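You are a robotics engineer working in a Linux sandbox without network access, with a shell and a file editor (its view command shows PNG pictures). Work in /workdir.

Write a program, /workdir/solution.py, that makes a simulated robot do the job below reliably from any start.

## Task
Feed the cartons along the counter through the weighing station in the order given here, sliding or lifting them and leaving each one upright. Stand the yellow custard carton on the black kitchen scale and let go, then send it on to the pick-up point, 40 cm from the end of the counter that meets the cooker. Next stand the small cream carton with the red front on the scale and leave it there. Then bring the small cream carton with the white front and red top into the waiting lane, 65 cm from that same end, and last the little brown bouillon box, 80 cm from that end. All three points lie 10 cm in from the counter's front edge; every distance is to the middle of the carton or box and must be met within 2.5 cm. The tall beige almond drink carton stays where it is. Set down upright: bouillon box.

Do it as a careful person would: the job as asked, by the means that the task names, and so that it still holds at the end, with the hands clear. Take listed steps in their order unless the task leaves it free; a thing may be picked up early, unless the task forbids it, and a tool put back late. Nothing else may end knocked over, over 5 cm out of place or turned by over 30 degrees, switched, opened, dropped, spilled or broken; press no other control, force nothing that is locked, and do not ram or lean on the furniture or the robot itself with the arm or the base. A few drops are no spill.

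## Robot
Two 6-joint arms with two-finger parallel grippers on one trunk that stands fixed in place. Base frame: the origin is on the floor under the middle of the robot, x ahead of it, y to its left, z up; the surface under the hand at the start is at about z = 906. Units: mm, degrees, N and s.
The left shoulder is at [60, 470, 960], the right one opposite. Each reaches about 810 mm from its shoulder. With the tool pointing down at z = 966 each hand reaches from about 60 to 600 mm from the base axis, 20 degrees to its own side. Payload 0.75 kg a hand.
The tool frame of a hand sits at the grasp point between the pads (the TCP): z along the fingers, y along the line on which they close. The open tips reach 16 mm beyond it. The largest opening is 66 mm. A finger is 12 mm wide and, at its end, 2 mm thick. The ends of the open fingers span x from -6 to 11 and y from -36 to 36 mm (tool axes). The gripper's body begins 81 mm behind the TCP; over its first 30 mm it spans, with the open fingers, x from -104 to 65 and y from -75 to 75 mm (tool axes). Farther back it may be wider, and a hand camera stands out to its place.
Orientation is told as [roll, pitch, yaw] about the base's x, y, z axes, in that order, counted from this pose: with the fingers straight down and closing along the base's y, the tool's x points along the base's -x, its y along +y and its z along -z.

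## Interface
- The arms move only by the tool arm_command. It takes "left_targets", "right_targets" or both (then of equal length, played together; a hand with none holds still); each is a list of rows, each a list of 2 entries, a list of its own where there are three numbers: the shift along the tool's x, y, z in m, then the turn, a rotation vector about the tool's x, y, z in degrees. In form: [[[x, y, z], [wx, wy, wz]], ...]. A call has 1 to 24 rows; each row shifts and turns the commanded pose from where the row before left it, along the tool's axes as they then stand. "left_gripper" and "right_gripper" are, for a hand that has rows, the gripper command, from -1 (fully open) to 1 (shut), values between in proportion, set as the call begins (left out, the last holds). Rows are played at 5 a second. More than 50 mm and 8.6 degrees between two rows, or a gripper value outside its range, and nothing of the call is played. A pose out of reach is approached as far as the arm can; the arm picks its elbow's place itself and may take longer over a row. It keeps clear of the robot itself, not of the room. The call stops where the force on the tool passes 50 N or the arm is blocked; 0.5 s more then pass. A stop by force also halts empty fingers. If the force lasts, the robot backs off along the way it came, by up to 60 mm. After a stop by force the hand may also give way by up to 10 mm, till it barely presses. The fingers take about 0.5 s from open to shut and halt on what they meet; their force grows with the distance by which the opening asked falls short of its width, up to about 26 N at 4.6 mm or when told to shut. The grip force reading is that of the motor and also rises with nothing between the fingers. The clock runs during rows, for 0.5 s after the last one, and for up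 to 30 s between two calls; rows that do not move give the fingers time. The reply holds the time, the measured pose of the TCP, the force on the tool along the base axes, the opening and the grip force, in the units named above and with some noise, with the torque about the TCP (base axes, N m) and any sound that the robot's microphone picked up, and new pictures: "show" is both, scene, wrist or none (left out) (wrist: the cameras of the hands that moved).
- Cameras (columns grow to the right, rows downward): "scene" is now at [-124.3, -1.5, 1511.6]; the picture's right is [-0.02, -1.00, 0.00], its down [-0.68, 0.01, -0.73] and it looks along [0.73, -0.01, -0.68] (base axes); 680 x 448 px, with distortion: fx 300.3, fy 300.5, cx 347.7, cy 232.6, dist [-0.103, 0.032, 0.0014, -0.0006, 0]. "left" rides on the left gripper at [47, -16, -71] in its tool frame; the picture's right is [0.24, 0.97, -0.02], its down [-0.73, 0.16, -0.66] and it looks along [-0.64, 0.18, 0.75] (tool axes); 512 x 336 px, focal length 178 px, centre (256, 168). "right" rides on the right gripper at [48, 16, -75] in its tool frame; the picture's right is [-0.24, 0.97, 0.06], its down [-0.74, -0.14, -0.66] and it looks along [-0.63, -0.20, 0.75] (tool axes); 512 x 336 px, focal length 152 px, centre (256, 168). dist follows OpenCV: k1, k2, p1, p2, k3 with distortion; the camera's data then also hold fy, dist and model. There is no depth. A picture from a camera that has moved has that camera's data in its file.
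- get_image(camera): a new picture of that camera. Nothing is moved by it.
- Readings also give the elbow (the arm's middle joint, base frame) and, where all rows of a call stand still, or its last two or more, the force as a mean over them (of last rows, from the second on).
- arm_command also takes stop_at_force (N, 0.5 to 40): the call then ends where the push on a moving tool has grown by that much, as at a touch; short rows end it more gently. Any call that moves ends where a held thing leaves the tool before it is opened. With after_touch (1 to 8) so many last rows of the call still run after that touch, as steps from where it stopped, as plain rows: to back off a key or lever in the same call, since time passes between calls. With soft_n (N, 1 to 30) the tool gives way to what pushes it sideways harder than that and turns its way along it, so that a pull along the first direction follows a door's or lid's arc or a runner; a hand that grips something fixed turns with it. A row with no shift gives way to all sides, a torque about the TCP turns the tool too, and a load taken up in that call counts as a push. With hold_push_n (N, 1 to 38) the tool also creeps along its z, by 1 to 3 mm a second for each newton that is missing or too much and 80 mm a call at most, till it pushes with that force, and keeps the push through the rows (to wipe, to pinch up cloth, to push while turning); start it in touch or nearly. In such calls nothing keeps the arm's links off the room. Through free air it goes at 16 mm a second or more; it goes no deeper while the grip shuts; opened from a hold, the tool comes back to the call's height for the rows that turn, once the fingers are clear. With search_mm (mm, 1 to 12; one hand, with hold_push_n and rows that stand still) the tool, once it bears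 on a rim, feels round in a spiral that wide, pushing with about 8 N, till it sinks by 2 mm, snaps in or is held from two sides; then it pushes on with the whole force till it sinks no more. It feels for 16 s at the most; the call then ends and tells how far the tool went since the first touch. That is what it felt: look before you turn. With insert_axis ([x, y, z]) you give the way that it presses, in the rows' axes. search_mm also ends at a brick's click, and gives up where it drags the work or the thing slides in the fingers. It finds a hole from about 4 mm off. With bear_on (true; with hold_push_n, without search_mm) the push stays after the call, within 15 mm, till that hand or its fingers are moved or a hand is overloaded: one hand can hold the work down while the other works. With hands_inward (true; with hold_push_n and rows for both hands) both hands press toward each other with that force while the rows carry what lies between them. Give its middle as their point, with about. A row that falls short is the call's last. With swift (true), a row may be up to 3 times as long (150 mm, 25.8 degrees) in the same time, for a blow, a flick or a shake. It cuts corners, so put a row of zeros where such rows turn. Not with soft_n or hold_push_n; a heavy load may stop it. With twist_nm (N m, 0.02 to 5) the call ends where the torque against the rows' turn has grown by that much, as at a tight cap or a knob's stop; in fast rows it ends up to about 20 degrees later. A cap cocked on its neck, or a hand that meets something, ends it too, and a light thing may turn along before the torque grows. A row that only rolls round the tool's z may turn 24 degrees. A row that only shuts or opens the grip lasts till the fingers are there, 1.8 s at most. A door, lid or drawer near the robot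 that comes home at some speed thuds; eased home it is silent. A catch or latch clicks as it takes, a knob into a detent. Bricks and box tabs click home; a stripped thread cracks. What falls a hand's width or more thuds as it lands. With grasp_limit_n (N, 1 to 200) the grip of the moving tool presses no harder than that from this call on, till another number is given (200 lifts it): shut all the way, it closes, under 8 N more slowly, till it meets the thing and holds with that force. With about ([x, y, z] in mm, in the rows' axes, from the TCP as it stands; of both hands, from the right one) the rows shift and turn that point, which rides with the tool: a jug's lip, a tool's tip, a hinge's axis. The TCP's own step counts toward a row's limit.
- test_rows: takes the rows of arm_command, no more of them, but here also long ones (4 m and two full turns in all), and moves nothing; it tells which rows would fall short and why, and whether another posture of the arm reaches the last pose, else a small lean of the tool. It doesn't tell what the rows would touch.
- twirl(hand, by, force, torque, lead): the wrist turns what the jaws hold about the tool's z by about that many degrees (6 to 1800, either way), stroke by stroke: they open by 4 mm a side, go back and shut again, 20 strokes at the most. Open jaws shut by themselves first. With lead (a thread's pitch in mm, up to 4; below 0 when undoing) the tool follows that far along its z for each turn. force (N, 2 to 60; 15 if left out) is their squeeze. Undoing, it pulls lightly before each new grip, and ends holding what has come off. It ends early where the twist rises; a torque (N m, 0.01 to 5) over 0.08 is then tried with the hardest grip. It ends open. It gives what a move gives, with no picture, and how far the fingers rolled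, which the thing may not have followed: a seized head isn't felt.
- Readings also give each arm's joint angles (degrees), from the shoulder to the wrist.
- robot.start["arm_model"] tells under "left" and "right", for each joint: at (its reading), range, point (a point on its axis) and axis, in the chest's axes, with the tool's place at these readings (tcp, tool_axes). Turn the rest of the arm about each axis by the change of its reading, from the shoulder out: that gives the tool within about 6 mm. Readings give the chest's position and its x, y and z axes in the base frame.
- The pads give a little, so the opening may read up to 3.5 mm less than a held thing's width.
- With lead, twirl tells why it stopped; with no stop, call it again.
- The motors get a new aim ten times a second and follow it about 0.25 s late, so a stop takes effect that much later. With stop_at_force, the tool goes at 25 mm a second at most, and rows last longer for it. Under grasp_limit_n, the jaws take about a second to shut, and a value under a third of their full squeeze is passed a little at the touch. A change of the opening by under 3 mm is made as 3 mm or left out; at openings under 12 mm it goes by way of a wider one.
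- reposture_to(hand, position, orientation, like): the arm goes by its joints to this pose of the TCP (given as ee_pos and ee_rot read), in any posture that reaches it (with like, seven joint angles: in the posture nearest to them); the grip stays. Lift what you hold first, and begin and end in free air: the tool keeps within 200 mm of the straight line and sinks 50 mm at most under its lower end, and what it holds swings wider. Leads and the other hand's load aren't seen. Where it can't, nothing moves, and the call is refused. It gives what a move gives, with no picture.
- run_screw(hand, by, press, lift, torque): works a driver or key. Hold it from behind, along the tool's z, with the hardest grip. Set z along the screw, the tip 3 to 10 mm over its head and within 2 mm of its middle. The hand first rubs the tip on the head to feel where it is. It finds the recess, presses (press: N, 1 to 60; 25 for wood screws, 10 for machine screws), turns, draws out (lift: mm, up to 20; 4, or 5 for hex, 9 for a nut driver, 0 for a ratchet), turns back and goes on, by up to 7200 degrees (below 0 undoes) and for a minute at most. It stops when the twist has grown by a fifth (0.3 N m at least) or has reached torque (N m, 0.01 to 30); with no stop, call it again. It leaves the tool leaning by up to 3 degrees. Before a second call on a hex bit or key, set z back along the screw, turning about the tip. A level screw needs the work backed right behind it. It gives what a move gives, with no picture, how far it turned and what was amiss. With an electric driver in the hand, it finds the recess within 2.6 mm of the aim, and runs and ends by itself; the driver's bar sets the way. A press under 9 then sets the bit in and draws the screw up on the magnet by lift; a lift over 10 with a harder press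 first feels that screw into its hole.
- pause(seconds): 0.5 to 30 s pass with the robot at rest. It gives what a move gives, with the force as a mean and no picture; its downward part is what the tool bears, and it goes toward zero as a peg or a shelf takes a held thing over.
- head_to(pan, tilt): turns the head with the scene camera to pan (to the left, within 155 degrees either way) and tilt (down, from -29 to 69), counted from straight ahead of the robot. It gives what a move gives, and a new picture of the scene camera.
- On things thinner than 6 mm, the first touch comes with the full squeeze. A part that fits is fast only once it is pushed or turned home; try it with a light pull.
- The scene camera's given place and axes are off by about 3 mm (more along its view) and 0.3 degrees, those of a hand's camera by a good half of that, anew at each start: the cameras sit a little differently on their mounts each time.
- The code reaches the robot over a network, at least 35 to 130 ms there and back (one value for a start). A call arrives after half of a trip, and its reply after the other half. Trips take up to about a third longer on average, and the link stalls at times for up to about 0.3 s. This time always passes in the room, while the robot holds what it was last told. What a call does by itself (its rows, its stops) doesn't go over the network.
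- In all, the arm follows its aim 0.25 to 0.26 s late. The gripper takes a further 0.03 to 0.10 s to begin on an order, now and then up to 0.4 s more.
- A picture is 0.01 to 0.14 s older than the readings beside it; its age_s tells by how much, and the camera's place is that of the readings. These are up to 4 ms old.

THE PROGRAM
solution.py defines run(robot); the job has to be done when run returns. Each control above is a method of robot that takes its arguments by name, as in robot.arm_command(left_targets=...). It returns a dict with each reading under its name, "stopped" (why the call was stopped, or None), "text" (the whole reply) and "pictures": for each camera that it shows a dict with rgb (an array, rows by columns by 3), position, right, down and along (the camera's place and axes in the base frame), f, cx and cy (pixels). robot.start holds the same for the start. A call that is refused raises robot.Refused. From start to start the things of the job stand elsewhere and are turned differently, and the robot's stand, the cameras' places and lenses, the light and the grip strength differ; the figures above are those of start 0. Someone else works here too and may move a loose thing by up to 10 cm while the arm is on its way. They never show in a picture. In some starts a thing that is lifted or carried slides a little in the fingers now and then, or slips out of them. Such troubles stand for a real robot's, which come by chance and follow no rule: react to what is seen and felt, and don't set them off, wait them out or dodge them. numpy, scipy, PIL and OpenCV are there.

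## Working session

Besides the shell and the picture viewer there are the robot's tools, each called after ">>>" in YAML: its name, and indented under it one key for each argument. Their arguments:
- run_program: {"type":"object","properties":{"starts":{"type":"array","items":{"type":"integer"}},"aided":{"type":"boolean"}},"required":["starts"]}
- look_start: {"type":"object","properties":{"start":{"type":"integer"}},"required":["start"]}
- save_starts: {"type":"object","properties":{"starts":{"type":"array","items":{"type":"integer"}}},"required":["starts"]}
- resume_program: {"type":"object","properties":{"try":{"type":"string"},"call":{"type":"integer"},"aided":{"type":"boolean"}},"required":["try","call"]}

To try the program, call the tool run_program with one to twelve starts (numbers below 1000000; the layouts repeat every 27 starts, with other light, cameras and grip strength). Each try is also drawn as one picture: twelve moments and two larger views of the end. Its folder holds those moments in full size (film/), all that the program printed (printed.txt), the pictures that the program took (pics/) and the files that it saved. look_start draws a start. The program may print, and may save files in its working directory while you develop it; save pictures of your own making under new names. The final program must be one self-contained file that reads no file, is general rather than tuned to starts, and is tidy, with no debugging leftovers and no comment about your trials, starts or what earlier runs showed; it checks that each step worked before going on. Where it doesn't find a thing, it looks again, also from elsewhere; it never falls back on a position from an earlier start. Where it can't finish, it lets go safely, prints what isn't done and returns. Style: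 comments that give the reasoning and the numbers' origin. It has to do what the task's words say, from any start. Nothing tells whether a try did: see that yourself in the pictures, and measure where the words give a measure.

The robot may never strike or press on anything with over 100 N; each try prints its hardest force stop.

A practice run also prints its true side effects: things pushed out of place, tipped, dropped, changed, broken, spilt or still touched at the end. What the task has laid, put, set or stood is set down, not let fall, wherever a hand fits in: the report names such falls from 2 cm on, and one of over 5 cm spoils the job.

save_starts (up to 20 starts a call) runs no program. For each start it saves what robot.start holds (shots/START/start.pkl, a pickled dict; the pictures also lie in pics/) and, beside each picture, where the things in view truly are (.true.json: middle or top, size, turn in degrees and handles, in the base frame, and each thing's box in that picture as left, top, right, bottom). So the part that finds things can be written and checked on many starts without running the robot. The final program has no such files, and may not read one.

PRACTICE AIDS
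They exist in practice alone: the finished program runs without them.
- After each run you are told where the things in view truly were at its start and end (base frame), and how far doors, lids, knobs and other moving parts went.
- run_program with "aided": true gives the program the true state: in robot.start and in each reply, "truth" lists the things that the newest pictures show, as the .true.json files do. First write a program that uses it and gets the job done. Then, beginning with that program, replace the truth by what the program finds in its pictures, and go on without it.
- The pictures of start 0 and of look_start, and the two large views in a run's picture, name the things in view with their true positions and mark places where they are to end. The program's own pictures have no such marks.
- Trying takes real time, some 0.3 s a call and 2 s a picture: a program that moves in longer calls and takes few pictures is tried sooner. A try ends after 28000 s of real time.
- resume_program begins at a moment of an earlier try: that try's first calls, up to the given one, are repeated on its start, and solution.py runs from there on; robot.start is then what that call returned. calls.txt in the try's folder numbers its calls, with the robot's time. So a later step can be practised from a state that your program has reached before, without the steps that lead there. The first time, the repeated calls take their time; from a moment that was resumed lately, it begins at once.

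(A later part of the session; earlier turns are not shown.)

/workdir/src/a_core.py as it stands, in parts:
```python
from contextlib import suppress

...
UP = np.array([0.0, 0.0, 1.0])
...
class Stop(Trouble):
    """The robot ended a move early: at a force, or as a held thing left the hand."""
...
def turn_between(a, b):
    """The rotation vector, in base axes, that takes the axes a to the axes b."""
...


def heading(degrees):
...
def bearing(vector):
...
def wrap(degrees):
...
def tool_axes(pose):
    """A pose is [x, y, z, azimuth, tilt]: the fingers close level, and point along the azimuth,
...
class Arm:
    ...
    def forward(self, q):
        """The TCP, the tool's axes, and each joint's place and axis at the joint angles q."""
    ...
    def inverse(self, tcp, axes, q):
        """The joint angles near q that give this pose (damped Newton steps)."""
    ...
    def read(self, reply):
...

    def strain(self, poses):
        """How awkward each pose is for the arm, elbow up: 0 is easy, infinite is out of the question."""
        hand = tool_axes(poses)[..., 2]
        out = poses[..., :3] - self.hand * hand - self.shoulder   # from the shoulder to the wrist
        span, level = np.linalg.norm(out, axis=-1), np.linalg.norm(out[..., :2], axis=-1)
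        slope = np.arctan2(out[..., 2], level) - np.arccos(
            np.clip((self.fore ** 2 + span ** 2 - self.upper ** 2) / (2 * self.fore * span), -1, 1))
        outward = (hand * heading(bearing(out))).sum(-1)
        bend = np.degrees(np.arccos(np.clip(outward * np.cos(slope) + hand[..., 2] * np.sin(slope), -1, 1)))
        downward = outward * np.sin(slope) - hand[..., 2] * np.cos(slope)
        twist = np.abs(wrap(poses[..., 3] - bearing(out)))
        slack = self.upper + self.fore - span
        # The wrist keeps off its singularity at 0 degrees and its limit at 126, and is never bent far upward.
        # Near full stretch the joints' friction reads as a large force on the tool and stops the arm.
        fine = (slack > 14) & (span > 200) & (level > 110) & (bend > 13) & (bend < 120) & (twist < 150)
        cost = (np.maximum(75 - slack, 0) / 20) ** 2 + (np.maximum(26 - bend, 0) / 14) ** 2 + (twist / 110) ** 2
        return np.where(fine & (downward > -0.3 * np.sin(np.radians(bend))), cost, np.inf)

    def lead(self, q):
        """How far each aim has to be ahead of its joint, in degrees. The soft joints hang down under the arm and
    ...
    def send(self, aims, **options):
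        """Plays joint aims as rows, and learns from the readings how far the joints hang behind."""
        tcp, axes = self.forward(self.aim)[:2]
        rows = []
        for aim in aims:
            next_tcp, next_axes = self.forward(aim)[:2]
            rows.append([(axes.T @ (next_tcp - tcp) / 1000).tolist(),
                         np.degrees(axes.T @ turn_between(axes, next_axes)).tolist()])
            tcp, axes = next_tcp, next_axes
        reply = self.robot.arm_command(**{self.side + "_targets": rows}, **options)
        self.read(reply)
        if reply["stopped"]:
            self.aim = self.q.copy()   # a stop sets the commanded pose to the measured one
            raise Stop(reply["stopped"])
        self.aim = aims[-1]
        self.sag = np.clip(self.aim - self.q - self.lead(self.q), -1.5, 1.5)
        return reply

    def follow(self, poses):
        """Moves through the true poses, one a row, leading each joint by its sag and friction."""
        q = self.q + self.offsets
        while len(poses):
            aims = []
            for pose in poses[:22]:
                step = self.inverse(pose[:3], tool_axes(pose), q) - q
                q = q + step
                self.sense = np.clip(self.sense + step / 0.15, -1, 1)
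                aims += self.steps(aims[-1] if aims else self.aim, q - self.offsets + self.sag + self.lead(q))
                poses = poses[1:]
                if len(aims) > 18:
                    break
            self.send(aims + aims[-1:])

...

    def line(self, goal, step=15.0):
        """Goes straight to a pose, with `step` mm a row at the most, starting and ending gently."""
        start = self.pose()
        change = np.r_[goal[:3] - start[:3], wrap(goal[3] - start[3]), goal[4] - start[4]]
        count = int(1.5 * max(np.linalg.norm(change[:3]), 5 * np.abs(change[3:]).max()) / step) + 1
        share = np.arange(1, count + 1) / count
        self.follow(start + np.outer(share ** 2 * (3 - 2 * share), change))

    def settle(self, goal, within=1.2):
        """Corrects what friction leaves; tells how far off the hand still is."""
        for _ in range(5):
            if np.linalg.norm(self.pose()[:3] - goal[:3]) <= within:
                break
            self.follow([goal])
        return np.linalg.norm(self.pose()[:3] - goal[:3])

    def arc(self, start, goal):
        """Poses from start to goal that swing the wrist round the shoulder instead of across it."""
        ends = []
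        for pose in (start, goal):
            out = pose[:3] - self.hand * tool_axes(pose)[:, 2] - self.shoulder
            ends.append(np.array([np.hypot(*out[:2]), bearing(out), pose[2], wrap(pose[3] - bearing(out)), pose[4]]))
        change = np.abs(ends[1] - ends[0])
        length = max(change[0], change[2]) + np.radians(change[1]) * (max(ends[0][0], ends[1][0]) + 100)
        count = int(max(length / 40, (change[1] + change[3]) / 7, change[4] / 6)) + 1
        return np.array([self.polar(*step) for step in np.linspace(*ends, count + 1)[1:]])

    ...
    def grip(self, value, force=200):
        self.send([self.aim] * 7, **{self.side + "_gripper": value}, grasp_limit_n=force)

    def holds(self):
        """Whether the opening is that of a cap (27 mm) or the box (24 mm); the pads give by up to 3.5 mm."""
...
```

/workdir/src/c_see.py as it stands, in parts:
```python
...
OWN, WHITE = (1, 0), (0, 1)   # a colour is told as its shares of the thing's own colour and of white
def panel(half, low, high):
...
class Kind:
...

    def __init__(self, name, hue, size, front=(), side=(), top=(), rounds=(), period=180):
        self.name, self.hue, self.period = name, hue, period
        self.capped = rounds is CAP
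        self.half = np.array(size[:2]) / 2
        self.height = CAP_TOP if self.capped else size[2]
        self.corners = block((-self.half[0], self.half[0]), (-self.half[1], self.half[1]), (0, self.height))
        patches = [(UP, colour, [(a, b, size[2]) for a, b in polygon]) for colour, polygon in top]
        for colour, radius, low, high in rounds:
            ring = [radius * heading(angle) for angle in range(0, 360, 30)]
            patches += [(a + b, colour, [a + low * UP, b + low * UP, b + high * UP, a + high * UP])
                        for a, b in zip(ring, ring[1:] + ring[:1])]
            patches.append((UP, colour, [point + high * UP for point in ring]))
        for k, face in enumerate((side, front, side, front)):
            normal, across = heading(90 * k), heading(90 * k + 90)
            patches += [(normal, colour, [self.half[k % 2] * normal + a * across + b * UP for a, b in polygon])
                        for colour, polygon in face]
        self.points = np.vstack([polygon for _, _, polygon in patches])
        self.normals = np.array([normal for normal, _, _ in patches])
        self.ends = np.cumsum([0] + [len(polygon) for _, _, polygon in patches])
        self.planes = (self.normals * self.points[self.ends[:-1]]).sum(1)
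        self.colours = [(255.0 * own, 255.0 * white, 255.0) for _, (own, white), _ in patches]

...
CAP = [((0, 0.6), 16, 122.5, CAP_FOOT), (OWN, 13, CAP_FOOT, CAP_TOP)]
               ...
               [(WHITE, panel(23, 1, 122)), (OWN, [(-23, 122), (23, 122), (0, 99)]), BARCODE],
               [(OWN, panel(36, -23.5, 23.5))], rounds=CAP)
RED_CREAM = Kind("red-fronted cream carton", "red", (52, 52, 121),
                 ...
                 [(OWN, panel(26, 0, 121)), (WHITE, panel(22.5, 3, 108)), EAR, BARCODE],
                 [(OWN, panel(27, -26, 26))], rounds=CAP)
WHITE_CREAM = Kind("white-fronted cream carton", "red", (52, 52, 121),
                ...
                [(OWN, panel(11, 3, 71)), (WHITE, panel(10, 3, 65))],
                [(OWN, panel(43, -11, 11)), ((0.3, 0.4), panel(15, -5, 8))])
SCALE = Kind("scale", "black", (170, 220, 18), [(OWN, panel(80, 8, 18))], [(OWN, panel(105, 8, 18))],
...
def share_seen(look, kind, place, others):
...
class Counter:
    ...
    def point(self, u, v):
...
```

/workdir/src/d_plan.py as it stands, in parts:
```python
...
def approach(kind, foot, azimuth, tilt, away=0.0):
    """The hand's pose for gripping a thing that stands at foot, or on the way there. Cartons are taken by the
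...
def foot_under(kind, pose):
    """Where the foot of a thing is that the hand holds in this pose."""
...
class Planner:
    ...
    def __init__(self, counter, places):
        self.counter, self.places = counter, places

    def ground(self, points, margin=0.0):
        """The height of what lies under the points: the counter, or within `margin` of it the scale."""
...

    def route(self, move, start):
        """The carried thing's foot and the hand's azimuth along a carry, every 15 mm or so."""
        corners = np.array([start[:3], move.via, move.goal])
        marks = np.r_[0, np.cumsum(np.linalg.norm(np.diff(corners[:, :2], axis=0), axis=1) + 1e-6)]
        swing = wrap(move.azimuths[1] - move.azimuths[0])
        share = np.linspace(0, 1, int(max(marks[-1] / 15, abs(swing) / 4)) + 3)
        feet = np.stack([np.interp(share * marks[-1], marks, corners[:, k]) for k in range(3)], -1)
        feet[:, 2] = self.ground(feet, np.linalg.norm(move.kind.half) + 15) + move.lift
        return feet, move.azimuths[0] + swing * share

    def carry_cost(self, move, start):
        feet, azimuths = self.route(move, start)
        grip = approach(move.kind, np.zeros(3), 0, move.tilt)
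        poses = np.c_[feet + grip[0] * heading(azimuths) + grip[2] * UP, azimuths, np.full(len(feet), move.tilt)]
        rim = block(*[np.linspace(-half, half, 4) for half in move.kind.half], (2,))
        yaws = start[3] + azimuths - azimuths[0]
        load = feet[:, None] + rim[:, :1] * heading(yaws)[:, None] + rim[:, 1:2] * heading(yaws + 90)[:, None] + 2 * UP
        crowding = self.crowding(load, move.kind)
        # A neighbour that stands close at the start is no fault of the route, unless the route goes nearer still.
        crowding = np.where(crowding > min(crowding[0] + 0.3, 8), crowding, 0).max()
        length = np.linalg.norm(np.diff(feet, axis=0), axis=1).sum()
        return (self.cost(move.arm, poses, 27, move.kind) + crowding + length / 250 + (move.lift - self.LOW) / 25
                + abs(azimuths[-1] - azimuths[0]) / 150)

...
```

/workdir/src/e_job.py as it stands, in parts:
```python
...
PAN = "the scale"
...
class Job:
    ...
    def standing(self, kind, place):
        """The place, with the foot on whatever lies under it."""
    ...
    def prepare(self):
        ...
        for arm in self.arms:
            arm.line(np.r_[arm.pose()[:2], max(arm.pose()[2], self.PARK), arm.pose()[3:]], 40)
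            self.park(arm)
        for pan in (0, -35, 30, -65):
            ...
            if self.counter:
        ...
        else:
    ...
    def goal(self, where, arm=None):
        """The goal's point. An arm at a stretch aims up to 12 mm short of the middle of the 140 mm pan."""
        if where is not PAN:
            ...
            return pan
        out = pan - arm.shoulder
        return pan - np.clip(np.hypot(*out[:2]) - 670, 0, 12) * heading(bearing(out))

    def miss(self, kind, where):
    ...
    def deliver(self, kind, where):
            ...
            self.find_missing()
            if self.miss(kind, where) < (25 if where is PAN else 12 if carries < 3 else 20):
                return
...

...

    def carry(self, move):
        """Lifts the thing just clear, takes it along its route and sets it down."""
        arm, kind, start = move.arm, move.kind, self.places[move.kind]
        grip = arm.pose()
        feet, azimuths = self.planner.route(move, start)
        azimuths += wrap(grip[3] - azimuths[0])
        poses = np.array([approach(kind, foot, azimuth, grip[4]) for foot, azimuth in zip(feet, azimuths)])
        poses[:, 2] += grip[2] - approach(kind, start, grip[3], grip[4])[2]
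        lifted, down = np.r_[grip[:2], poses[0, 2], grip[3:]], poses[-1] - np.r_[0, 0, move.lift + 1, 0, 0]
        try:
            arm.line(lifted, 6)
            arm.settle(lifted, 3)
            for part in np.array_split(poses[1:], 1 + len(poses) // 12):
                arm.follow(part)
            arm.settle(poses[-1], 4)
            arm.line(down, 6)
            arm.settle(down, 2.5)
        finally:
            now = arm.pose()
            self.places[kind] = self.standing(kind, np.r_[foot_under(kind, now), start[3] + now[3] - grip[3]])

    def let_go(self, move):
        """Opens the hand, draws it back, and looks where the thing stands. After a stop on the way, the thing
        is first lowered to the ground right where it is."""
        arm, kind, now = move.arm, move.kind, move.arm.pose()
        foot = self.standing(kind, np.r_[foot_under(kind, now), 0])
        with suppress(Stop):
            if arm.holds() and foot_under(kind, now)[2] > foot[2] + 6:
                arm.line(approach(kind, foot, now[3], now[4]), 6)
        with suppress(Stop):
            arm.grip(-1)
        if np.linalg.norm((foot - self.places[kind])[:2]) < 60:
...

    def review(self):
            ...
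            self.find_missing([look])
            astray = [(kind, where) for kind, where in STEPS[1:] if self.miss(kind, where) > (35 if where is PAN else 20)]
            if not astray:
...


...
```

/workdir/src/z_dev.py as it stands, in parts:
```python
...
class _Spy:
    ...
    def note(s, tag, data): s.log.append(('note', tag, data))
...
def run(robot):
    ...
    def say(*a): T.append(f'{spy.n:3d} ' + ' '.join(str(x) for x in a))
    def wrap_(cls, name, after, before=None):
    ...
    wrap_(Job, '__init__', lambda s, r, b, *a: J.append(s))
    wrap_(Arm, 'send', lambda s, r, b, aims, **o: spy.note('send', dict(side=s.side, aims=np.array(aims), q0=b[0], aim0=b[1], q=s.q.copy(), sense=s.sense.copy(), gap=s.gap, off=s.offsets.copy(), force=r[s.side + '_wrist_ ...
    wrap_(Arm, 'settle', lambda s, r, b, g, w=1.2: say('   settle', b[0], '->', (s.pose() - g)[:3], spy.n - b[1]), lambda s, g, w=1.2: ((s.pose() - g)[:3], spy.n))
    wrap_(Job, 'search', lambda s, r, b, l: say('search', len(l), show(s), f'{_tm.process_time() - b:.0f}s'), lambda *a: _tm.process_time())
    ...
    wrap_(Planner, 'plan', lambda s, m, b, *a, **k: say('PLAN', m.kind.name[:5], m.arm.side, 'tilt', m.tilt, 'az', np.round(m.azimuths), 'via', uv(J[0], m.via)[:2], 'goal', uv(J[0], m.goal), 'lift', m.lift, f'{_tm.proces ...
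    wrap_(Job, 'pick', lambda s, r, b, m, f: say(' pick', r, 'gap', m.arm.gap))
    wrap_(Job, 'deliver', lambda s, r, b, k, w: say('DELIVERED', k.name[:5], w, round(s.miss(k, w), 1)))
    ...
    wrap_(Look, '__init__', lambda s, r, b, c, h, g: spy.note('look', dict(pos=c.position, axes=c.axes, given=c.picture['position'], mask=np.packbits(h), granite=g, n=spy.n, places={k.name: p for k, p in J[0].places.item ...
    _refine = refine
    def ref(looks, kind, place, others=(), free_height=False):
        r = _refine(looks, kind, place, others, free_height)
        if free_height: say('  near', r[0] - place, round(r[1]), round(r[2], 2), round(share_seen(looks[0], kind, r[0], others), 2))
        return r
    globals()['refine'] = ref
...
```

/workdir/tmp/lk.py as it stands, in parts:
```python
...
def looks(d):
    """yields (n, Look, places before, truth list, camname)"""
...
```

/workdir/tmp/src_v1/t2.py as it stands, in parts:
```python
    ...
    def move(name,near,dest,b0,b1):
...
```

```bash
cd /workdir && python3 - <<'E'
s=open('src/a_core.py').read()
s=s.replace('''        if reply["stopped"]:
            self.aim = self.q.copy()   # a stop sets the commanded pose to the measured one
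            raise Stop(reply["stopped"])
''','''        if reply["stopped"] or "out of reach" in reply["text"]:
            self.aim = self.q.copy()   # either sets the commanded pose to the one that was reached
            raise Stop(reply["stopped"] or "a pose was out of reach")
''')
s=s.replace("-1.5, 1.5)","-2.5, 2.5)")
a=s.index('    def follow(self');b=s.index('    def line(self')
s=s[:a]+'''    def follow(self, poses, rows=20):
        """Moves through the true poses, one a row, and reads the arm anew after so many rows at the most."""
        for part in np.array_split(poses, 1 + (len(poses) - 1) // rows):
            q, aims = self.q + self.offsets, [self.aim]
            for pose in part:
                step = self.inverse(pose[:3], tool_axes(pose), q) - q
                q = q + step
                self.sense = np.clip(self.sense + step / 0.15, -1, 1)
                aims += self.steps(aims[-1], q - self.offsets + self.sag + self.lead(q))
            for k in range(1, len(aims), 23):   # a call has 24 rows; the last lets the arm catch up
                self.send(aims[k:k + 23] + aims[k:k + 23][-1:])

    def steps(self, a, b):
        """The aims that lead from a to b within the limits of a row, 50 mm and 8.6 degrees."""
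        for count in itertools.count(1):
            aims = np.linspace(a, b, count + 1)
            poses = [self.forward(aim) for aim in aims]
            if all(np.linalg.norm(p[0] - n[0]) < 49 and np.linalg.norm(turn_between(p[1], n[1])) < np.radians(8.4)
                   for p, n in zip(poses, poses[1:])):
                return list(aims[1:])

'''+s[b:]
a=s.index('    def settle(self');b=s.index('    def arc(self')
s=s[:a]+'''    def eased(self, pose):
        """With a load, the pose is moved up to 5 mm in or out so that the shoulder need not turn: it sticks most."""
        if not self.load:
            return pose
        q, out = self.q + self.offsets, heading(bearing(pose[:3] - self.shoulder))
        turns = [self.inverse(pose[:3] + shift * out, tool_axes(pose), q)[1] - q[1] for shift in (-5, 5)]
        return pose + np.r_[np.interp(0, turns, (-5, 5)) * out, 0, 0]

    def settle(self, goal, within):
        """Corrects what friction leaves; tells how far off the hand still is."""
        for tries in range(5):
            miss = np.linalg.norm((self.pose() - self.eased(goal))[:3])
            if miss <= within or tries == 4:
                return miss
            self.follow([self.eased(goal)])

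'''+s[b:]
s=s.replace('''        self.send([self.aim] * 7, **{self.side + "_gripper": value}, grasp_limit_n=force)''','''        """Opens or shuts the fingers on the spot; the ground bears whatever stands between them."""
        self.load = 0.0
        aims = self.steps(self.aim, self.q + self.sag + self.lead(self.q))
        self.send(aims + aims[-1:] * 6, **{self.side + "_gripper": value}, grasp_limit_n=force)''')
s=s.replace("from contextlib import suppress","import itertools\nfrom contextlib import suppress")
s=s.replace('''    def strain(self, poses):''','''    def reach(self, point):
        return np.linalg.norm((point[:3] - self.shoulder)[:2])

    def nearer(self, point, by):
        """The point, moved level towards the shoulder."""
        return np.r_[point[:3] - by * heading(bearing(point[:3] - self.shoulder)), point[3:]]

    def strain(self, poses):''')
s=s.replace('''        q, out = self.q + self.offsets, heading(bearing(pose[:3] - self.shoulder))
        turns = [self.inverse(pose[:3] + shift * out, tool_axes(pose), q)[1] - q[1] for shift in (-5, 5)]
        return pose + np.r_[np.interp(0, turns, (-5, 5)) * out, 0, 0]
''','''        q = self.q + self.offsets
        turns = [self.inverse(self.nearer(pose, by)[:3], tool_axes(pose), q)[1] - q[1] for by in (5, -5)]
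        return self.nearer(pose, np.interp(0, turns, (5, -5)))
''')
open('src/a_core.py','w').write(s)

s=open('src/c_see.py').read()
s=s.replace('''top=(), rounds=(), period=180):
        self.name, self.hue, self.period = name, hue, period''','''top=(), rounds=(), period=180, weight=0.0):
        self.name, self.hue, self.period, self.weight = name, hue, period, weight''')
s=s.replace("[(OWN, panel(36, -23.5, 23.5))], rounds=CAP)","[(OWN, panel(36, -23.5, 23.5))], rounds=CAP, weight=6.5)")
s=s.replace("[(OWN, panel(27, -26, 26))], rounds=CAP)","[(OWN, panel(27, -26, 26))], rounds=CAP, weight=3.2)")
s=s.replace("((0.3, 0.4), panel(15, -5, 8))])","((0.3, 0.4), panel(15, -5, 8))], weight=0.8)")
open('src/c_see.py','w').write(s)

s=open('src/d_plan.py').read()
s=s.replace('''    def route(self, move, start):''','''    def slid(self, arm, start):
        """Where a thing is lifted. Farther than 675 mm out, the shoulder can hold a full carton but may be too weak
        to raise it, so the thing is first slid straight towards the shoulder."""
        return arm.nearer(start, max(arm.reach(start) - self.lifting_reach, 0))

    def route(self, move, start):''')
s=s.replace('''        self.counter, self.places = counter, places
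''','''        self.counter, self.places = counter, places
        self.lifting_reach = 675.0
''')
s=s.replace('''        feet, azimuths = self.route(move, start)
        grip =''','''        slid = self.slid(move.arm, start)
        feet, azimuths = self.route(move, slid)
        feet, azimuths = np.vstack([np.linspace(start[:3], slid[:3], 3), feet]), np.r_[[azimuths[0]] * 3, azimuths]
        grip =''')
s=s.replace("length = np.linalg.norm(np.diff(feet, axis=0), axis=1).sum()","length = np.linalg.norm(np.diff(feet[:, :2], axis=0), axis=1).sum()")
open('src/d_plan.py','w').write(s)

s=open('src/e_job.py').read()
s=s.replace('''            arm.line(np.r_[arm.pose()[:2], max(arm.pose()[2], self.PARK), arm.pose()[3:]], 40)
''','')
a=s.index('    def carry(self');b=s.index('    def let_go(self')
s=s[:a]+'''    def carry(self, move):
        """Lifts the thing just clear, takes it along its route and sets it down."""
        arm, kind, start = move.arm, move.kind, self.places[move.kind]
        grip, slid = arm.pose(), self.planner.slid(arm, start)
        feet, azimuths = self.planner.route(move, slid)
        azimuths += wrap(grip[3] - azimuths[0])

        def holding(foot, azimuth):   # as high over the foot as the hand is now
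            return approach(kind, foot + (foot_under(kind, grip) - start[:3]) * UP, azimuth, grip[4])

        poses = np.array([holding(*step) for step in zip(feet, azimuths)])
        down = holding(move.goal - UP, azimuths[-1])
        arm.load = kind.weight
        try:
            if np.linalg.norm(slid - start) > 3:
                arm.line(holding(slid[:3] + 3 * UP, grip[3]), 4)
            arm.line(arm.eased(poses[0]), 6)
            arm.settle(poses[0], 3.5)
            arm.follow(poses[1:], 8)
            arm.settle(poses[-1], 4)
            arm.line(arm.eased(down), 6)
            arm.settle(down, 2.5)
        except Stop:
            if arm.holds():   # most likely the shoulder stalled
                self.planner.lifting_reach = max(self.planner.lifting_reach - 20, 635)
            raise
        finally:
            now = arm.pose()
            self.places[kind] = self.standing(kind, np.r_[foot_under(kind, now), start[3] + now[3] - grip[3]])

'''+s[b:]
s=s.replace('''        out = pan - arm.shoulder
        return pan - np.clip(np.hypot(*out[:2]) - 670, 0, 12) * heading(bearing(out))
''','''        return arm.nearer(pan, np.clip(arm.reach(pan) - 670, 0, 14))
''').replace("aims up to 12 mm short","aims up to 14 mm short")
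s=s.replace("(25 if where is PAN else 12 if carries < 3 else 20)","(22 if where is PAN else 12 if carries < 3 else 20)")
s=s.replace("> (35 if where is PAN else 20)]","> (28 if where is PAN else 20)]")
open('src/e_job.py','w').write(s)

s=open('src/z_dev.py').read()
s=s.replace("gap=s.gap, off=","gap=s.gap, load=s.load, off=")
s=s.replace('''    wrap_(Arm, 'settle', lambda s, r, b, g, w=1.2: say('   settle', b[0], '->', (s.pose() - g)[:3], spy.n - b[1]), lambda s, g, w=1.2: ((s.pose() - g)[:3], spy.n))''','''    wrap_(Arm, 'settle', lambda s, r, b, g, w: say('   settle', b[0], *(('->', (s.pose() - g)[:3], spy.n - b[1]) if spy.n > b[1] else ())), lambda s, g, w: ((s.pose() - g)[:3], spy.n))
    wrap_(Arm, 'follow', lambda s, r, b, p, rows=20: spy.note('follow', dict(want=np.array(p[-1]), got=s.pose(), load=s.load, n=spy.n)))''')
s=s.replace("""        if free_height: say('  near', r[0] - place, round(r[1]), round(r[2], 2), round(share_seen(looks[0], kind, r[0], others), 2))
        return r""","""        if free_height: near.append((round(r[1]), round(r[2], 2), r[0] - J[0].places[kind]))
        return r""").replace("    _refine = refine\n","    _refine = refine; near = []\n")
s=s.replace("say(' pick', r, 'gap', m.arm.gap))","(say(' pick', r, 'gap', m.arm.gap, *max(near, key=lambda x: x[0], default=())), near.clear()))")
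open('src/z_dev.py','w').write(s)
E
./build.sh a_core.py b_calib.py c_see.py d_plan.py e_job.py z_dev.py; grep -v "settle\|near" runs/012_start14/trace.txt | cut -c1-150 | head -48; python3 tmp/tr.py runs/012_start14 27 40 | cut -c1-170
```

```text
  6 search 1 sca[398 302   0 231] cus[602 291   0  45] alm[625 486   0  25] 8s
 19 calib right 5 level 909.1 [ 0.9  0.1  0.  -3.4  0.1  3.1] [ 1.   1.5  1.1 -0.   0.1  0.1] [ 0.4 -0.   1.  -0.   0.1  0.2]
 19 search 4 sca[399 302   0 231] cus[602 292   0  44] red[694 238   0  68] whi[821 228   0  70] bou[882 131   0  51] ble[800 457   0   6] alm[624 488
 20 PLAN custa right tilt 50 az [-18.  -7.] via [501 306] goal [399 320  18] lift 14.0 0s
 23   recheck sca[-3  1  0] red[0 1 1]
 23   recheck cus[-2  0  0]
 28  pick True gap 26.1
 33 EXC in send Stop('stopped in row 5 (right hand): the held thing left the tool; the commanded pose is now the measured one')
 36   recheck cus[-27 -27  -5]
 36 PLAN custa right tilt 50 az [-31.  -7.] via [494 306] goal [401 317  18] lift 14.0 0s
 39   recheck sca[ 1 -1 -1] red[ 1 -1 -1]
 39   recheck cus[1 1 0]
 44  pick True gap 25.5
 53   recheck cus[-1  1  0]
 53 DELIVERED custa the scale 3.3
 53 PLAN custa right tilt 42 az [-7.  8.] via [400 208] goal [400 100   0] lift 14.0 0s
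 56   recheck sca[1 0 0]
 56   recheck cus[0 0 0]
 62  pick True gap 25.5
 71   recheck cus[-2  2  1]
 71 DELIVERED custa 400 3.2
 71 PLAN red-f right tilt 50 az [-28.  -7.] via [546 279] goal [400 320  18] lift 14.0 0s
 74   recheck sca[-4 -2  0] cus[-1  0 -7] whi[ 1 -1 -2]
 74   recheck red[-1  0  2]
 79  pick True gap 26.1
 81 EXC in send Stop('stopped in row 2 (right hand): the held thing left the tool; the commanded pose is now the measured one')
 84   recheck red[1 0 1]
 84 PLAN red-f right tilt 50 az [-27.  -7.] via [548 279] goal [404 318  18] lift 14.0 0s
 87   recheck sca[-1  0 -1] cus[0 0 0] whi[0 1 0]
 87   recheck red[ 0  0 -1]
 92  pick True gap 26.1
100   recheck red[ 1 -1  0]
100 DELIVERED red-f the scale 3.6
100 PLAN white right tilt 35 az [-52. -25.] via [736 165] goal [650 100   0] lift 14.0 0s
103   recheck cus[0 0 1] red[-1  2 -2] bou[ 1 -1 -1]
103   recheck whi[0 0 2]
109  pick True gap 26.1
117   recheck whi[1 1 0]
117 DELIVERED white 650 2.5
117 PLAN bouil right tilt 0 az [230. 255.] via [841 116] goal [800 100   0] lift 14.0 0s
120   recheck cus[ 0  0 -1] red[ 1 -1  0] whi[-1  0  1]
120   recheck bou[0 1 1]
125  pick True gap 23.2
134   recheck bou[ 1 -1  0]
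134 DELIVERED bouil 800 2.3
136   recheck cus[0 0 1] red[-2  1 -1]
136 REVIEW [4.0, 3.0, 1.6, 2.3] sca[405 300   0 229] cus[400  96   0  76] red[402 318  18  88] whi[649  99   0  96] bou[800 102   0  76] ble[800 457  
27 arm_command t=85.3 [510.0, -686.4, 1052.7] [1.1, -50.7, -18.6] gap 66.1 F [-11.6, 6.6, -1.5] 
28 arm_command t=87.8 [511.5, -687.1, 1053.9] [1.1, -51.1, -18.5] gap 26.1 F [-6.7, 2.5, -0.1] 
29 arm_command t=89.4 [510.6, -684.1, 1056.9] [2.3, -49.7, -18.9] gap 26.1 F [-5.1, 1.8, -13.6] 
30 arm_command t=90.5 [513.1, -687.7, 1064.9] [0.8, -50.6, -18.2] gap 26.1 F [-2.8, 1.1, -11.0] 
31 arm_command t=91.5 [513.4, -685.3, 1062.4] [1.8, -50.6, -18.6] gap 26.1 F [16.7, -8.6, -2.8] 
32 arm_command t=92.5 [511.5, -687.1, 1066.1] [1.5, -50.9, -18.9] gap 26.1 F [9.9, -6.1, -7.5] 
33 arm_command t=94.5 [549.6, -647.9, 1102.8] [0.7, -53.3, -15.4] gap 0.0 F [7.8, -2.9, 6.2] stopped in row 5 (right hand): the held thing left the tool; the commanded po
34 arm_command t=97.8 [549.4, -647.8, 1102.4] [0.8, -53.0, -15.4] gap 65.8 F [-2.5, 2.6, -4.2] 
35 arm_command t=100.2 [453.2, -617.4, 1109.6] [2.0, -41.6, -15.4] gap 65.8 F [14.0, -4.6, 4.2] 
36 get_image t=None ['right']custard[526, -670, 979]-142.0/0 kitchen[668, -539, 930]-128.0/ light c[415, -716, 979]-110.0/0 light c[326, -807, 979]68.0/0 bouillo[213, -79
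37 arm_command t=102.4 [438.4, -617.6, 1110.9] [1.8, -37.7, -30.6] gap 65.8 F [3.1, -2.5, -6.3] 
38 get_image t=None ['right']custard[526, -670, 979]-142.0/0 kitchen[668, -539, 930]-128.0/ light c[415, -716, 979]-110.0/0 light c[326, -807, 979]68.0/0 bouillo[213, -79
39 get_image t=None ['scene']custard[526, -670, 979]-142.0/0 kitchen[668, -539, 930]-128.0/ light c[415, -716, 979]-110.0/0 light c[326, -807, 979]68.0/0 bouillo[213, -79
40 arm_command t=105.4 [491.8, -651.5, 1074.8] [1.5, -45.6, -31.4] gap 65.8 F [0.0, 0.3, 6.7] 
```

>>> run_program:
  starts: [2,4,13,17,26,10]
  aided: true

```text
start 2: the program ran to its end; ended at 494 s after 214 calls; force stops 0; side effects: none; picture: runs/019_start2/film.png
truly, at the start (base frame, mm): custard carton middle [675.0, -92.0, 980.0], turned -92.0 degrees; kitchen scale pan top [693.0, 78.0, 932.0], turned -82.0 degrees; counter worktop top [632.0, -15.0, 914.0], turned -84.0 degrees; light cream carton middle [675.0, -217.0, 980.0], turned -69.0 degrees; light cream carton middle [646.0, -339.0, 980.0], turned -125.0 degrees; bouillon box middle [547.0, -410.0, 950.0], turned -84.0 degrees; lid middle [646.0, -339.0, 1045.0], turned -125.0 degrees; lid middle [675.0, -217.0, 1045.0], turned -69.0 degrees; lid middle [675.0, -92.0, 1045.0], turned -92.0 degrees; kitchen scale middle [675.0, 76.0, 923.0], turned -82.0 degrees
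truly, at the end (base frame, mm): custard carton middle [410.0, 114.0, 980.0], turned -134.0 degrees; kitchen scale pan top [693.0, 78.0, 932.0], turned -82.0 degrees; counter worktop top [632.0, -15.0, 914.0], turned -84.0 degrees; light cream carton middle [683.0, 81.0, 998.0], turned -62.0 degrees; light cream carton middle [432.0, -140.0, 980.0], turned -95.0 degrees; bouillon box middle [448.0, -299.0, 950.0], turned -110.0 degrees; saucepan lid middle [404.0, 676.0, 1049.0], turned 6.0 degrees; sponge middle [-29.0, -815.0, 930.0]; mug middle [144.0, -875.0, 961.0], turned 41.0 degrees; saucepan middle [487.0, 684.0, 983.0], turned 6.0 degrees; cooker oven dial middle [249.0, 580.0, 837.0], turned to 0.0 degrees (shut 0.0, open 260.0); cooker front right knob middle [238.0, 696.0, 837.0], turned to 0.0 degrees (shut 0.0, open 160.0); kettle switch middle [111.0, -985.0, 952.0], turned to 0.0 degrees (shut 0.0, open 14.0); cooker back right knob middle [226.0, 812.0, 837.0], turned to 0.0 degrees (shut 0.0, open 160.0); kettle lid middle [172.0, -1076.0, 1128.0], turned to -0.0 degrees (shut 0.0, open 82.0)
truly, parts that move: cooker oven dial turns from 0 (shut) to 260 (open) degrees: 0 at the start, 0 to 0 on the way, 0 at the end; cooker front right knob turns from 0 (shut) to 160 (open) degrees: 0 at the start, 0 to 0 on the way, 0 at the end; cooker back right knob turns from 0 (shut) to 160 (open) degrees: 0 at the start, 0 to 0 on the way, 0 at the end; blender speed dial turns from 0 (shut) to 120 (open) degrees: 0 at the start, 0 to 0 on the way, 0 at the end; top counter drawer slides from 0 (shut) to 475 (open) mm: 0 at the start, 0 to 0 on the way, 0 at the end; kitchen scale tare button slides from 0 (shut) to 2 (open) mm: -0 at the start, -0 to -0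 on the way, -0 at the end; kettle lid turns from 0 (shut) to 82 (open) degrees: -0 at the start, -0 to -0 on the way, -0 at the end; kettle switch turns from 0 (shut) to 14 (open) degrees: 0 at the start, 0 to 0 on the way, 0 at the end
The right arm stopped while moving the custard carton: stopped in row 7 (right hand): the held thing left the tool; the commanded pose is now the measured one

start 4: the program ran to its end; ended at 345 s after 164 calls; force stops 1, the hardest at 50 N; side effects: none; picture: runs/019_start4/film.png
truly, at the start (base frame, mm): custard carton middle [514.0, -85.0, 971.0], turned -94.0 degrees; kitchen scale pan top [572.0, 99.0, 922.0], turned -86.0 degrees; counter worktop top [588.0, 27.0, 904.0], turned -84.0 degrees; light cream carton middle [505.0, -179.0, 971.0], turned -133.0 degrees; light cream carton middle [485.0, -331.0, 971.0], turned -26.0 degrees; bouillon box middle [352.0, -394.0, 940.0], turned -84.0 degrees; lid middle [485.0, -331.0, 1035.0], turned -26.0 degrees; lid middle [505.0, -179.0, 1035.0], turned -133.0 degrees; kitchen scale tare button middle [471.0, 38.0, 923.0], slid to -0.0 (shut 0.0, open 2.0); lid middle [514.0, -85.0, 1035.0], turned -94.0 degrees; blender speed dial middle [617.0, -249.0, 989.0], turned to 0.0 degrees (shut 0.0, open 120.0); kitchen scale middle [554.0, 98.0, 913.0], turned -86.0 degrees; blender jug middle [704.0, -288.0, 1157.0], turned -99.0 degrees; blender lid middle [708.0, -264.0, 1267.0], turned -99.0 degrees; blender middle [708.0, -264.0, 979.0], turned -99.0 degrees
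truly, at the end (base frame, mm): custard carton middle [362.0, 153.0, 971.0], turned -80.0 degrees; kitchen scale pan top [572.0, 103.0, 922.0], turned -89.0 degrees; counter worktop top [588.0, 27.0, 904.0], turned -84.0 degrees; light cream carton middle [575.0, 92.0, 989.0], turned -92.0 degrees; light cream carton middle [388.0, -101.0, 971.0], turned 3.0 degrees; bouillon box middle [405.0, -251.0, 940.0], turned -85.0 degrees; saucepan lid middle [362.0, 719.0, 1040.0], turned 6.0 degrees; mug middle [152.0, -766.0, 952.0], turned 47.0 degrees; saucepan middle [444.0, 727.0, 973.0], turned 6.0 degrees; sponge middle [-75.0, -771.0, 921.0]; cooker oven dial middle [207.0, 623.0, 827.0], turned to 0.0 degrees (shut 0.0, open 260.0); kettle switch middle [64.0, -942.0, 942.0], turned to 0.0 degrees (shut 0.0, open 14.0); cooker front right knob middle [195.0, 739.0, 827.0], turned to 0.0 degrees (shut 0.0, open 160.0); kettle lid middle [126.0, -1033.0, 1119.0], turned to -0.0 degrees (shut 0.0, open 82.0); kettle middle [98.0, -1035.0, 1018.0], turned -174.0 degrees
truly, parts that move: kitchen scale tare button slides from 0 (shut) to 2 (open) mm: -0 at the start, -0 to -0 on the way, -0 at the end; blender speed dial turns from 0 (shut) to 120 (open) degrees: 0 at the start, 0 to 0 on the way, 0 at the end; cooker oven dial turns from 0 (shut) to 260 (open) degrees: 0 at the start, 0 to 0 on the way, 0 at the end; cooker front right knob turns from 0 (shut) to 160 (open) degrees: 0 at the start, 0 to 0 on the way, 0 at the end; cooker back right knob turns from 0 (shut) to 160 (open) degrees: 0 at the start, 0 to 0 on the way, 0 at the end; top counter drawer slides from 0 (shut) to 475 (open) mm: 0 at the start, 0 to 0 on the way, 0 at the end; right counter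 cupboard door turns from 0 (shut) to 94 (open) degrees: 0 at the start, 0 to 0 on the way, 0 at the end; kettle switch turns from 0 (shut) to 14 (open) degrees: 0 at the start, 0 to 0 on the way, 0 at the end
The left arm stopped while moving the custard carton: stopped in row 4 (left hand): the force on the tool passed its limit at 50 N (the readings are from after the stop); the commanded pose is now the measured one

start 13: the program ran to its end; ended at 332 s after 164 calls; force stops 0; side effects: none; picture: runs/019_start13/film.png
truly, at the start (base frame, mm): custard carton middle [548.0, -96.0, 982.0], turned -100.0 degrees; kitchen scale pan top [614.0, 61.0, 933.0], turned -87.0 degrees; light cream carton middle [541.0, -228.0, 982.0], turned -128.0 degrees; light cream carton middle [490.0, -354.0, 982.0], turned 133.0 degrees; bouillon box middle [365.0, -401.0, 951.0], turned -92.0 degrees; lid middle [490.0, -354.0, 1046.0], turned 133.0 degrees; saucepan lid middle [453.0, 648.0, 1051.0], turned -2.0 degrees; lid middle [541.0, -228.0, 1046.0], turned -128.0 degrees; saucepan middle [536.0, 645.0, 984.0], turned -2.0 degrees; lid middle [548.0, -96.0, 1046.0], turned -100.0 degrees; cooker oven dial middle [286.0, 574.0, 838.0], turned to 0.0 degrees (shut 0.0, open 260.0); blender speed dial middle [583.0, -436.0, 1000.0], turned to 0.0 degrees (shut 0.0, open 120.0); cooker front right knob middle [291.0, 691.0, 838.0], turned to 0.0 degrees (shut 0.0, open 160.0); blender jug middle [675.0, -464.0, 1168.0], turned -91.0 degrees; blender lid middle [675.0, -439.0, 1278.0], turned -91.0 degrees; kitchen scale tare button middle [513.0, 1.0, 935.0], slid to -0.0 (shut 0.0, open 2.0)
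truly, at the end (base frame, mm): custard carton middle [380.0, 89.0, 982.0], turned -145.0 degrees; counter worktop top [585.0, -67.0, 916.0], turned -92.0 degrees; light cream carton middle [604.0, 69.0, 1000.0], turned -106.0 degrees; light cream carton middle [371.0, -166.0, 982.0], turned 162.0 degrees; bouillon box middle [365.0, -316.0, 951.0], turned -94.0 degrees; mug middle [16.0, -773.0, 963.0], turned 35.0 degrees; saucepan lid middle [453.0, 648.0, 1051.0], turned -2.0 degrees; saucepan middle [536.0, 645.0, 984.0], turned -2.0 degrees; cooker oven dial middle [286.0, 574.0, 838.0], turned to 0.0 degrees (shut 0.0, open 260.0); sponge middle [-179.0, -770.0, 932.0]; cooker front right knob middle [291.0, 691.0, 838.0], turned to 0.0 degrees (shut 0.0, open 160.0); kettle switch middle [-64.0, -957.0, 953.0], turned to 0.0 degrees (shut 0.0, open 14.0); kettle lid middle [-15.0, -1056.0, 1130.0], turned to -0.0 degrees (shut 0.0, open 82.0); cooker back right knob middle [295.0, 807.0, 838.0], turned to 0.0 degrees (shut 0.0, open 160.0); kettle middle [-43.0, -1055.0, 1029.0], turned 178.0 degrees
truly, parts that move: cooker oven dial turns from 0 (shut) to 260 (open) degrees: 0 at the start, 0 to 0 on the way, 0 at the end; blender speed dial turns from 0 (shut) to 120 (open) degrees: 0 at the start, 0 to 0 on the way, 0 at the end; cooker front right knob turns from 0 (shut) to 160 (open) degrees: 0 at the start, 0 to 0 on the way, 0 at the end; kitchen scale tare button slides from 0 (shut) to 2 (open) mm: -0 at the start, -0 to -0 on the way, -0 at the end; cooker back right knob turns from 0 (shut) to 160 (open) degrees: 0 at the start, 0 to 0 on the way, 0 at the end; top counter drawer slides from 0 (shut) to 475 (open) mm: 0 at the start, 0 to 0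 on the way, 0 at the end; kettle lid turns from 0 (shut) to 82 (open) degrees: -0 at the start, -0 to -0 on the way, -0 at the end; kettle switch turns from 0 (shut) to 14 (open) degrees: 0 at the start, 0 to 0 on the way, 0 at the end

start 17: the program ran to its end; ended at 387 s after 200 calls; force stops 1, the hardest at 50 N; side effects: none; picture: runs/019_start17/film.png
truly, at the start (base frame, mm): custard carton middle [565.0, -127.0, 985.0], turned -88.0 degrees; kitchen scale pan top [632.0, 74.0, 936.0], turned -83.0 degrees; counter worktop top [627.0, -46.0, 918.0], turned -87.0 degrees; light cream carton middle [569.0, -230.0, 985.0], turned 27.0 degrees; light cream carton middle [546.0, -358.0, 985.0], turned 11.0 degrees; bouillon box middle [430.0, -411.0, 954.0], turned -87.0 degrees; saucepan lid middle [431.0, 654.0, 1054.0], turned 3.0 degrees; lid middle [546.0, -358.0, 1049.0], turned 11.0 degrees; lid middle [569.0, -230.0, 1049.0], turned 27.0 degrees; saucepan middle [514.0, 659.0, 987.0], turned 3.0 degrees; lid middle [565.0, -127.0, 1049.0], turned -88.0 degrees; cooker oven dial middle [272.0, 565.0, 841.0], turned to 0.0 degrees (shut 0.0, open 260.0); cooker front right knob middle [265.0, 681.0, 841.0], turned to 0.0 degrees (shut 0.0, open 160.0); blender jug middle [685.0, -446.0, 1171.0], turned -123.0 degrees; slotted spoon middle [697.0, 369.0, 1089.0], turned 142.0 degrees; kitchen scale tare button middle [536.0, 7.0, 937.0], slid to -0.0 (shut 0.0, open 2.0)
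truly, at the end (base frame, mm): custard carton middle [408.0, 87.0, 985.0], turned -67.0 degrees; kitchen scale pan top [632.0, 74.0, 936.0], turned -83.0 degrees; counter worktop top [627.0, -46.0, 918.0], turned -87.0 degrees; light cream carton middle [620.0, 79.0, 1003.0], turned 45.0 degrees; light cream carton middle [423.0, -166.0, 985.0], turned 38.0 degrees; bouillon box middle [432.0, -315.0, 954.0], turned -114.0 degrees; mug middle [157.0, -809.0, 966.0], turned -31.0 degrees; saucepan lid middle [431.0, 654.0, 1054.0], turned 3.0 degrees; sponge middle [-69.0, -816.0, 935.0]; saucepan middle [514.0, 659.0, 987.0], turned 3.0 degrees; cooker oven dial middle [272.0, 565.0, 841.0], turned to 0.0 degrees (shut 0.0, open 260.0); cooker front right knob middle [265.0, 681.0, 841.0], turned to 0.0 degrees (shut 0.0, open 160.0); kettle switch middle [63.0, -992.0, 956.0], turned to 0.0 degrees (shut 0.0, open 14.0); cooker back right knob middle [259.0, 797.0, 841.0], turned to 0.0 degrees (shut 0.0, open 160.0); kettle lid middle [120.0, -1086.0, 1133.0], turned to -0.0 degrees (shut 0.0, open 82.0)
truly, parts that move: cooker oven dial turns from 0 (shut) to 260 (open) degrees: 0 at the start, 0 to 0 on the way, 0 at the end; cooker front right knob turns from 0 (shut) to 160 (open) degrees: 0 at the start, 0 to 0 on the way, 0 at the end; kitchen scale tare button slides from 0 (shut) to 2 (open) mm: -0 at the start, -0 to -0 on the way, -0 at the end; cooker back right knob turns from 0 (shut) to 160 (open) degrees: 0 at the start, 0 to 0 on the way, 0 at the end; blender speed dial turns from 0 (shut) to 120 (open) degrees: 0 at the start, 0 to 0 on the way, 0 at the end; top counter drawer slides from 0 (shut) to 475 (open) mm: 0 at the start, 0 to 0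 on the way, 0 at the end; kettle lid turns from 0 (shut) to 82 (open) degrees: -0 at the start, -0 to -0 on the way, -0 at the end; kettle switch turns from 0 (shut) to 14 (open) degrees: 0 at the start, 0 to 0 on the way, 0 at the end
The left arm stopped while moving the custard carton: stopped in row 6 (left hand): the force on the tool passed its limit at 50 N (the readings are from after the stop); the commanded pose is now the measured one
The left arm stopped while moving the custard carton: stopped in row 10 (left hand): the held thing left the tool; the commanded pose is now the measured one

start 26: the program ran to its end; ended at 229 s after 113 calls; force stops 0; side effects: none; picture: runs/019_start26/film.png
truly, at the start (base frame, mm): custard carton middle [662.0, -284.0, 986.0], turned -102.0 degrees; kitchen scale pan top [705.0, -136.0, 938.0], turned -93.0 degrees; counter worktop top [622.0, -225.0, 920.0], turned -87.0 degrees; light cream carton middle [686.0, -452.0, 986.0], turned 68.0 degrees; light cream carton middle [632.0, -576.0, 986.0], turned 88.0 degrees; bouillon box middle [495.0, -625.0, 956.0], turned -87.0 degrees; saucepan lid middle [433.0, 478.0, 1055.0], turned 3.0 degrees; saucepan middle [516.0, 481.0, 988.0], turned 3.0 degrees; cooker front right knob middle [268.0, 507.0, 843.0], turned to 0.0 degrees (shut 0.0, open 160.0); cooker oven dial middle [273.0, 391.0, 843.0], turned to 0.0 degrees (shut 0.0, open 260.0); cooker back right knob middle [263.0, 623.0, 843.0], turned to 0.0 degrees (shut 0.0, open 160.0); cooker hood light button middle [438.0, 493.0, 1523.0], slid to -0.0 (shut 0.0, open 2.0); cooker hood low fan button middle [440.0, 443.0, 1523.0], slid to -0.0 (shut 0.0, open 2.0); cooker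 hood high fan button middle [442.0, 408.0, 1523.0], slid to -0.0 (shut 0.0, open 2.0); cooker back left knob middle [257.0, 739.0, 843.0], turned to 0.0 degrees (shut 0.0, open 160.0); lid middle [662.0, -284.0, 1051.0], turned -102.0 degrees
truly, at the end (base frame, mm): custard carton middle [400.0, -97.0, 986.0], turned -56.0 degrees; kitchen scale pan top [705.0, -136.0, 938.0], turned -93.0 degrees; counter worktop top [622.0, -225.0, 920.0], turned -87.0 degrees; light cream carton middle [693.0, -146.0, 1004.0], turned 123.0 degrees; light cream carton middle [416.0, -341.0, 986.0], turned 120.0 degrees; bouillon box middle [420.0, -492.0, 956.0], turned -62.0 degrees; saucepan lid middle [433.0, 478.0, 1055.0], turned 3.0 degrees; cooker back right knob middle [263.0, 623.0, 843.0], turned to 0.0 degrees (shut 0.0, open 160.0); saucepan middle [516.0, 481.0, 988.0], turned 3.0 degrees; cooker front right knob middle [268.0, 507.0, 843.0], turned to 0.0 degrees (shut 0.0, open 160.0); cooker back left knob middle [257.0, 739.0, 843.0], turned to 0.0 degrees (shut 0.0, open 160.0); mug middle [162.0, -969.0, 967.0], turned 57.0 degrees; cooker oven dial middle [273.0, 391.0, 843.0], turned to 0.0 degrees (shut 0.0, open 260.0); cooker front left knob middle [252.0, 855.0, 843.0], turned to 0.0 degrees (shut 0.0, open 160.0); sponge middle [-83.0, -987.0, 936.0]
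truly, parts that move: cooker front right knob turns from 0 (shut) to 160 (open) degrees: 0 at the start, 0 to 0 on the way, 0 at the end; cooker oven dial turns from 0 (shut) to 260 (open) degrees: 0 at the start, 0 to 0 on the way, 0 at the end; cooker back right knob turns from 0 (shut) to 160 (open) degrees: 0 at the start, 0 to 0 on the way, 0 at the end; cooker hood light button slides from 0 (shut) to 2 (open) mm: -0 at the start, -0 to -0 on the way, -0 at the end; cooker hood low fan button slides from 0 (shut) to 2 (open) mm: -0 at the start, -0 to -0 on the way, -0 at the end; cooker hood high fan button slides from 0 (shut) to 2 (open) mm: -0 at the start, -0 to -0 on the way, -0 at the end; cooker back left knob turns from 0 (shut) to 160 (open) degrees: 0 at the start, 0 to 0 on the way, 0 at the end; cooker front left knob turns from 0 (shut) to 160 (open) degrees: 0 at the start, 0 to 0 on the way, 0 at the end

start 10: the program ran to its end; ended at 262 s after 130 calls; force stops 0; side effects: none; picture: runs/019_start10/film.png
truly, at the start (base frame, mm): custard carton middle [594.0, -196.0, 976.0], turned -78.0 degrees; kitchen scale pan top [642.0, -34.0, 928.0], turned -101.0 degrees; counter worktop top [627.0, -29.0, 910.0], turned -85.0 degrees; light cream carton middle [599.0, -321.0, 976.0], turned 171.0 degrees; light cream carton middle [598.0, -451.0, 976.0], turned -11.0 degrees; bouillon box middle [443.0, -492.0, 946.0], turned -85.0 degrees; saucepan lid middle [407.0, 665.0, 1045.0], turned 5.0 degrees; lid middle [599.0, -321.0, 1041.0], turned 171.0 degrees; saucepan middle [490.0, 672.0, 978.0], turned 5.0 degrees; lid middle [594.0, -196.0, 1041.0], turned -78.0 degrees; lid middle [598.0, -451.0, 1041.0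], turned -11.0 degrees; cooker oven dial middle [251.0, 570.0, 833.0], turned to 0.0 degrees (shut 0.0, open 260.0); cooker front right knob middle [240.0, 686.0, 833.0], turned to 0.0 degrees (shut 0.0, open 160.0); kitchen scale tare button middle [529.0, -68.0, 929.0], slid to -0.0 (shut 0.0, open 2.0); slotted spoon middle [730.0, 452.0, 1081.0], turned 158.0 degrees
truly, at the end (base frame, mm): custard carton middle [405.0, 91.0, 976.0], turned -46.0 degrees; counter worktop top [627.0, -29.0, 910.0], turned -85.0 degrees; light cream carton middle [631.0, -38.0, 994.0], turned -152.0 degrees; light cream carton middle [427.0, -157.0, 976.0], turned 28.0 degrees; bouillon box middle [440.0, -307.0, 946.0], turned -59.0 degrees; saucepan lid middle [407.0, 665.0, 1045.0], turned 5.0 degrees; mug middle [137.0, -851.0, 957.0], turned 42.0 degrees; sponge middle [-44.0, -821.0, 926.0]; saucepan middle [490.0, 672.0, 978.0], turned 5.0 degrees; cooker oven dial middle [251.0, 570.0, 833.0], turned to 0.0 degrees (shut 0.0, open 260.0); cooker front right knob middle [240.0, 686.0, 833.0], turned to 0.0 degrees (shut 0.0, open 160.0); kettle switch middle [95.0, -993.0, 948.0], turned to 0.0 degrees (shut 0.0, open 14.0); cooker back right knob middle [230.0, 802.0, 833.0], turned to 0.0 degrees (shut 0.0, open 160.0); kettle lid middle [155.0, -1085.0, 1124.0], turned to -0.0 degrees (shut 0.0, open 82.0)
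truly, parts that move: cooker oven dial turns from 0 (shut) to 260 (open) degrees: 0 at the start, 0 to 0 on the way, 0 at the end; cooker front right knob turns from 0 (shut) to 160 (open) degrees: 0 at the start, 0 to 0 on the way, 0 at the end; kitchen scale tare button slides from 0 (shut) to 2 (open) mm: -0 at the start, -0 to -0 on the way, -0 at the end; cooker back right knob turns from 0 (shut) to 160 (open) degrees: 0 at the start, 0 to 0 on the way, 0 at the end; blender speed dial turns from 0 (shut) to 120 (open) degrees: 0 at the start, 0 to 0 on the way, 0 at the end; top counter drawer slides from 0 (shut) to 475 (open) mm: 0 at the start, 0 to 0 on the way, 0 at the end; microwave door turns from 0 (shut) to 100 (open) degrees: 0 at the start, 0 to 0 on the way, 0 at the end; kettle switch turns from 0 (shut) to 14 (open) degrees: 0 at the start, 0 to 0 on the way, 0 at the end
The right arm stopped while moving the custard carton: stopped in row 4 (right hand): the held thing left the tool; the commanded pose is now the measured one
The right arm stopped while moving the custard carton: stopped in row 5 (right hand): the held thing left the tool; the commanded pose is now the measured one
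```

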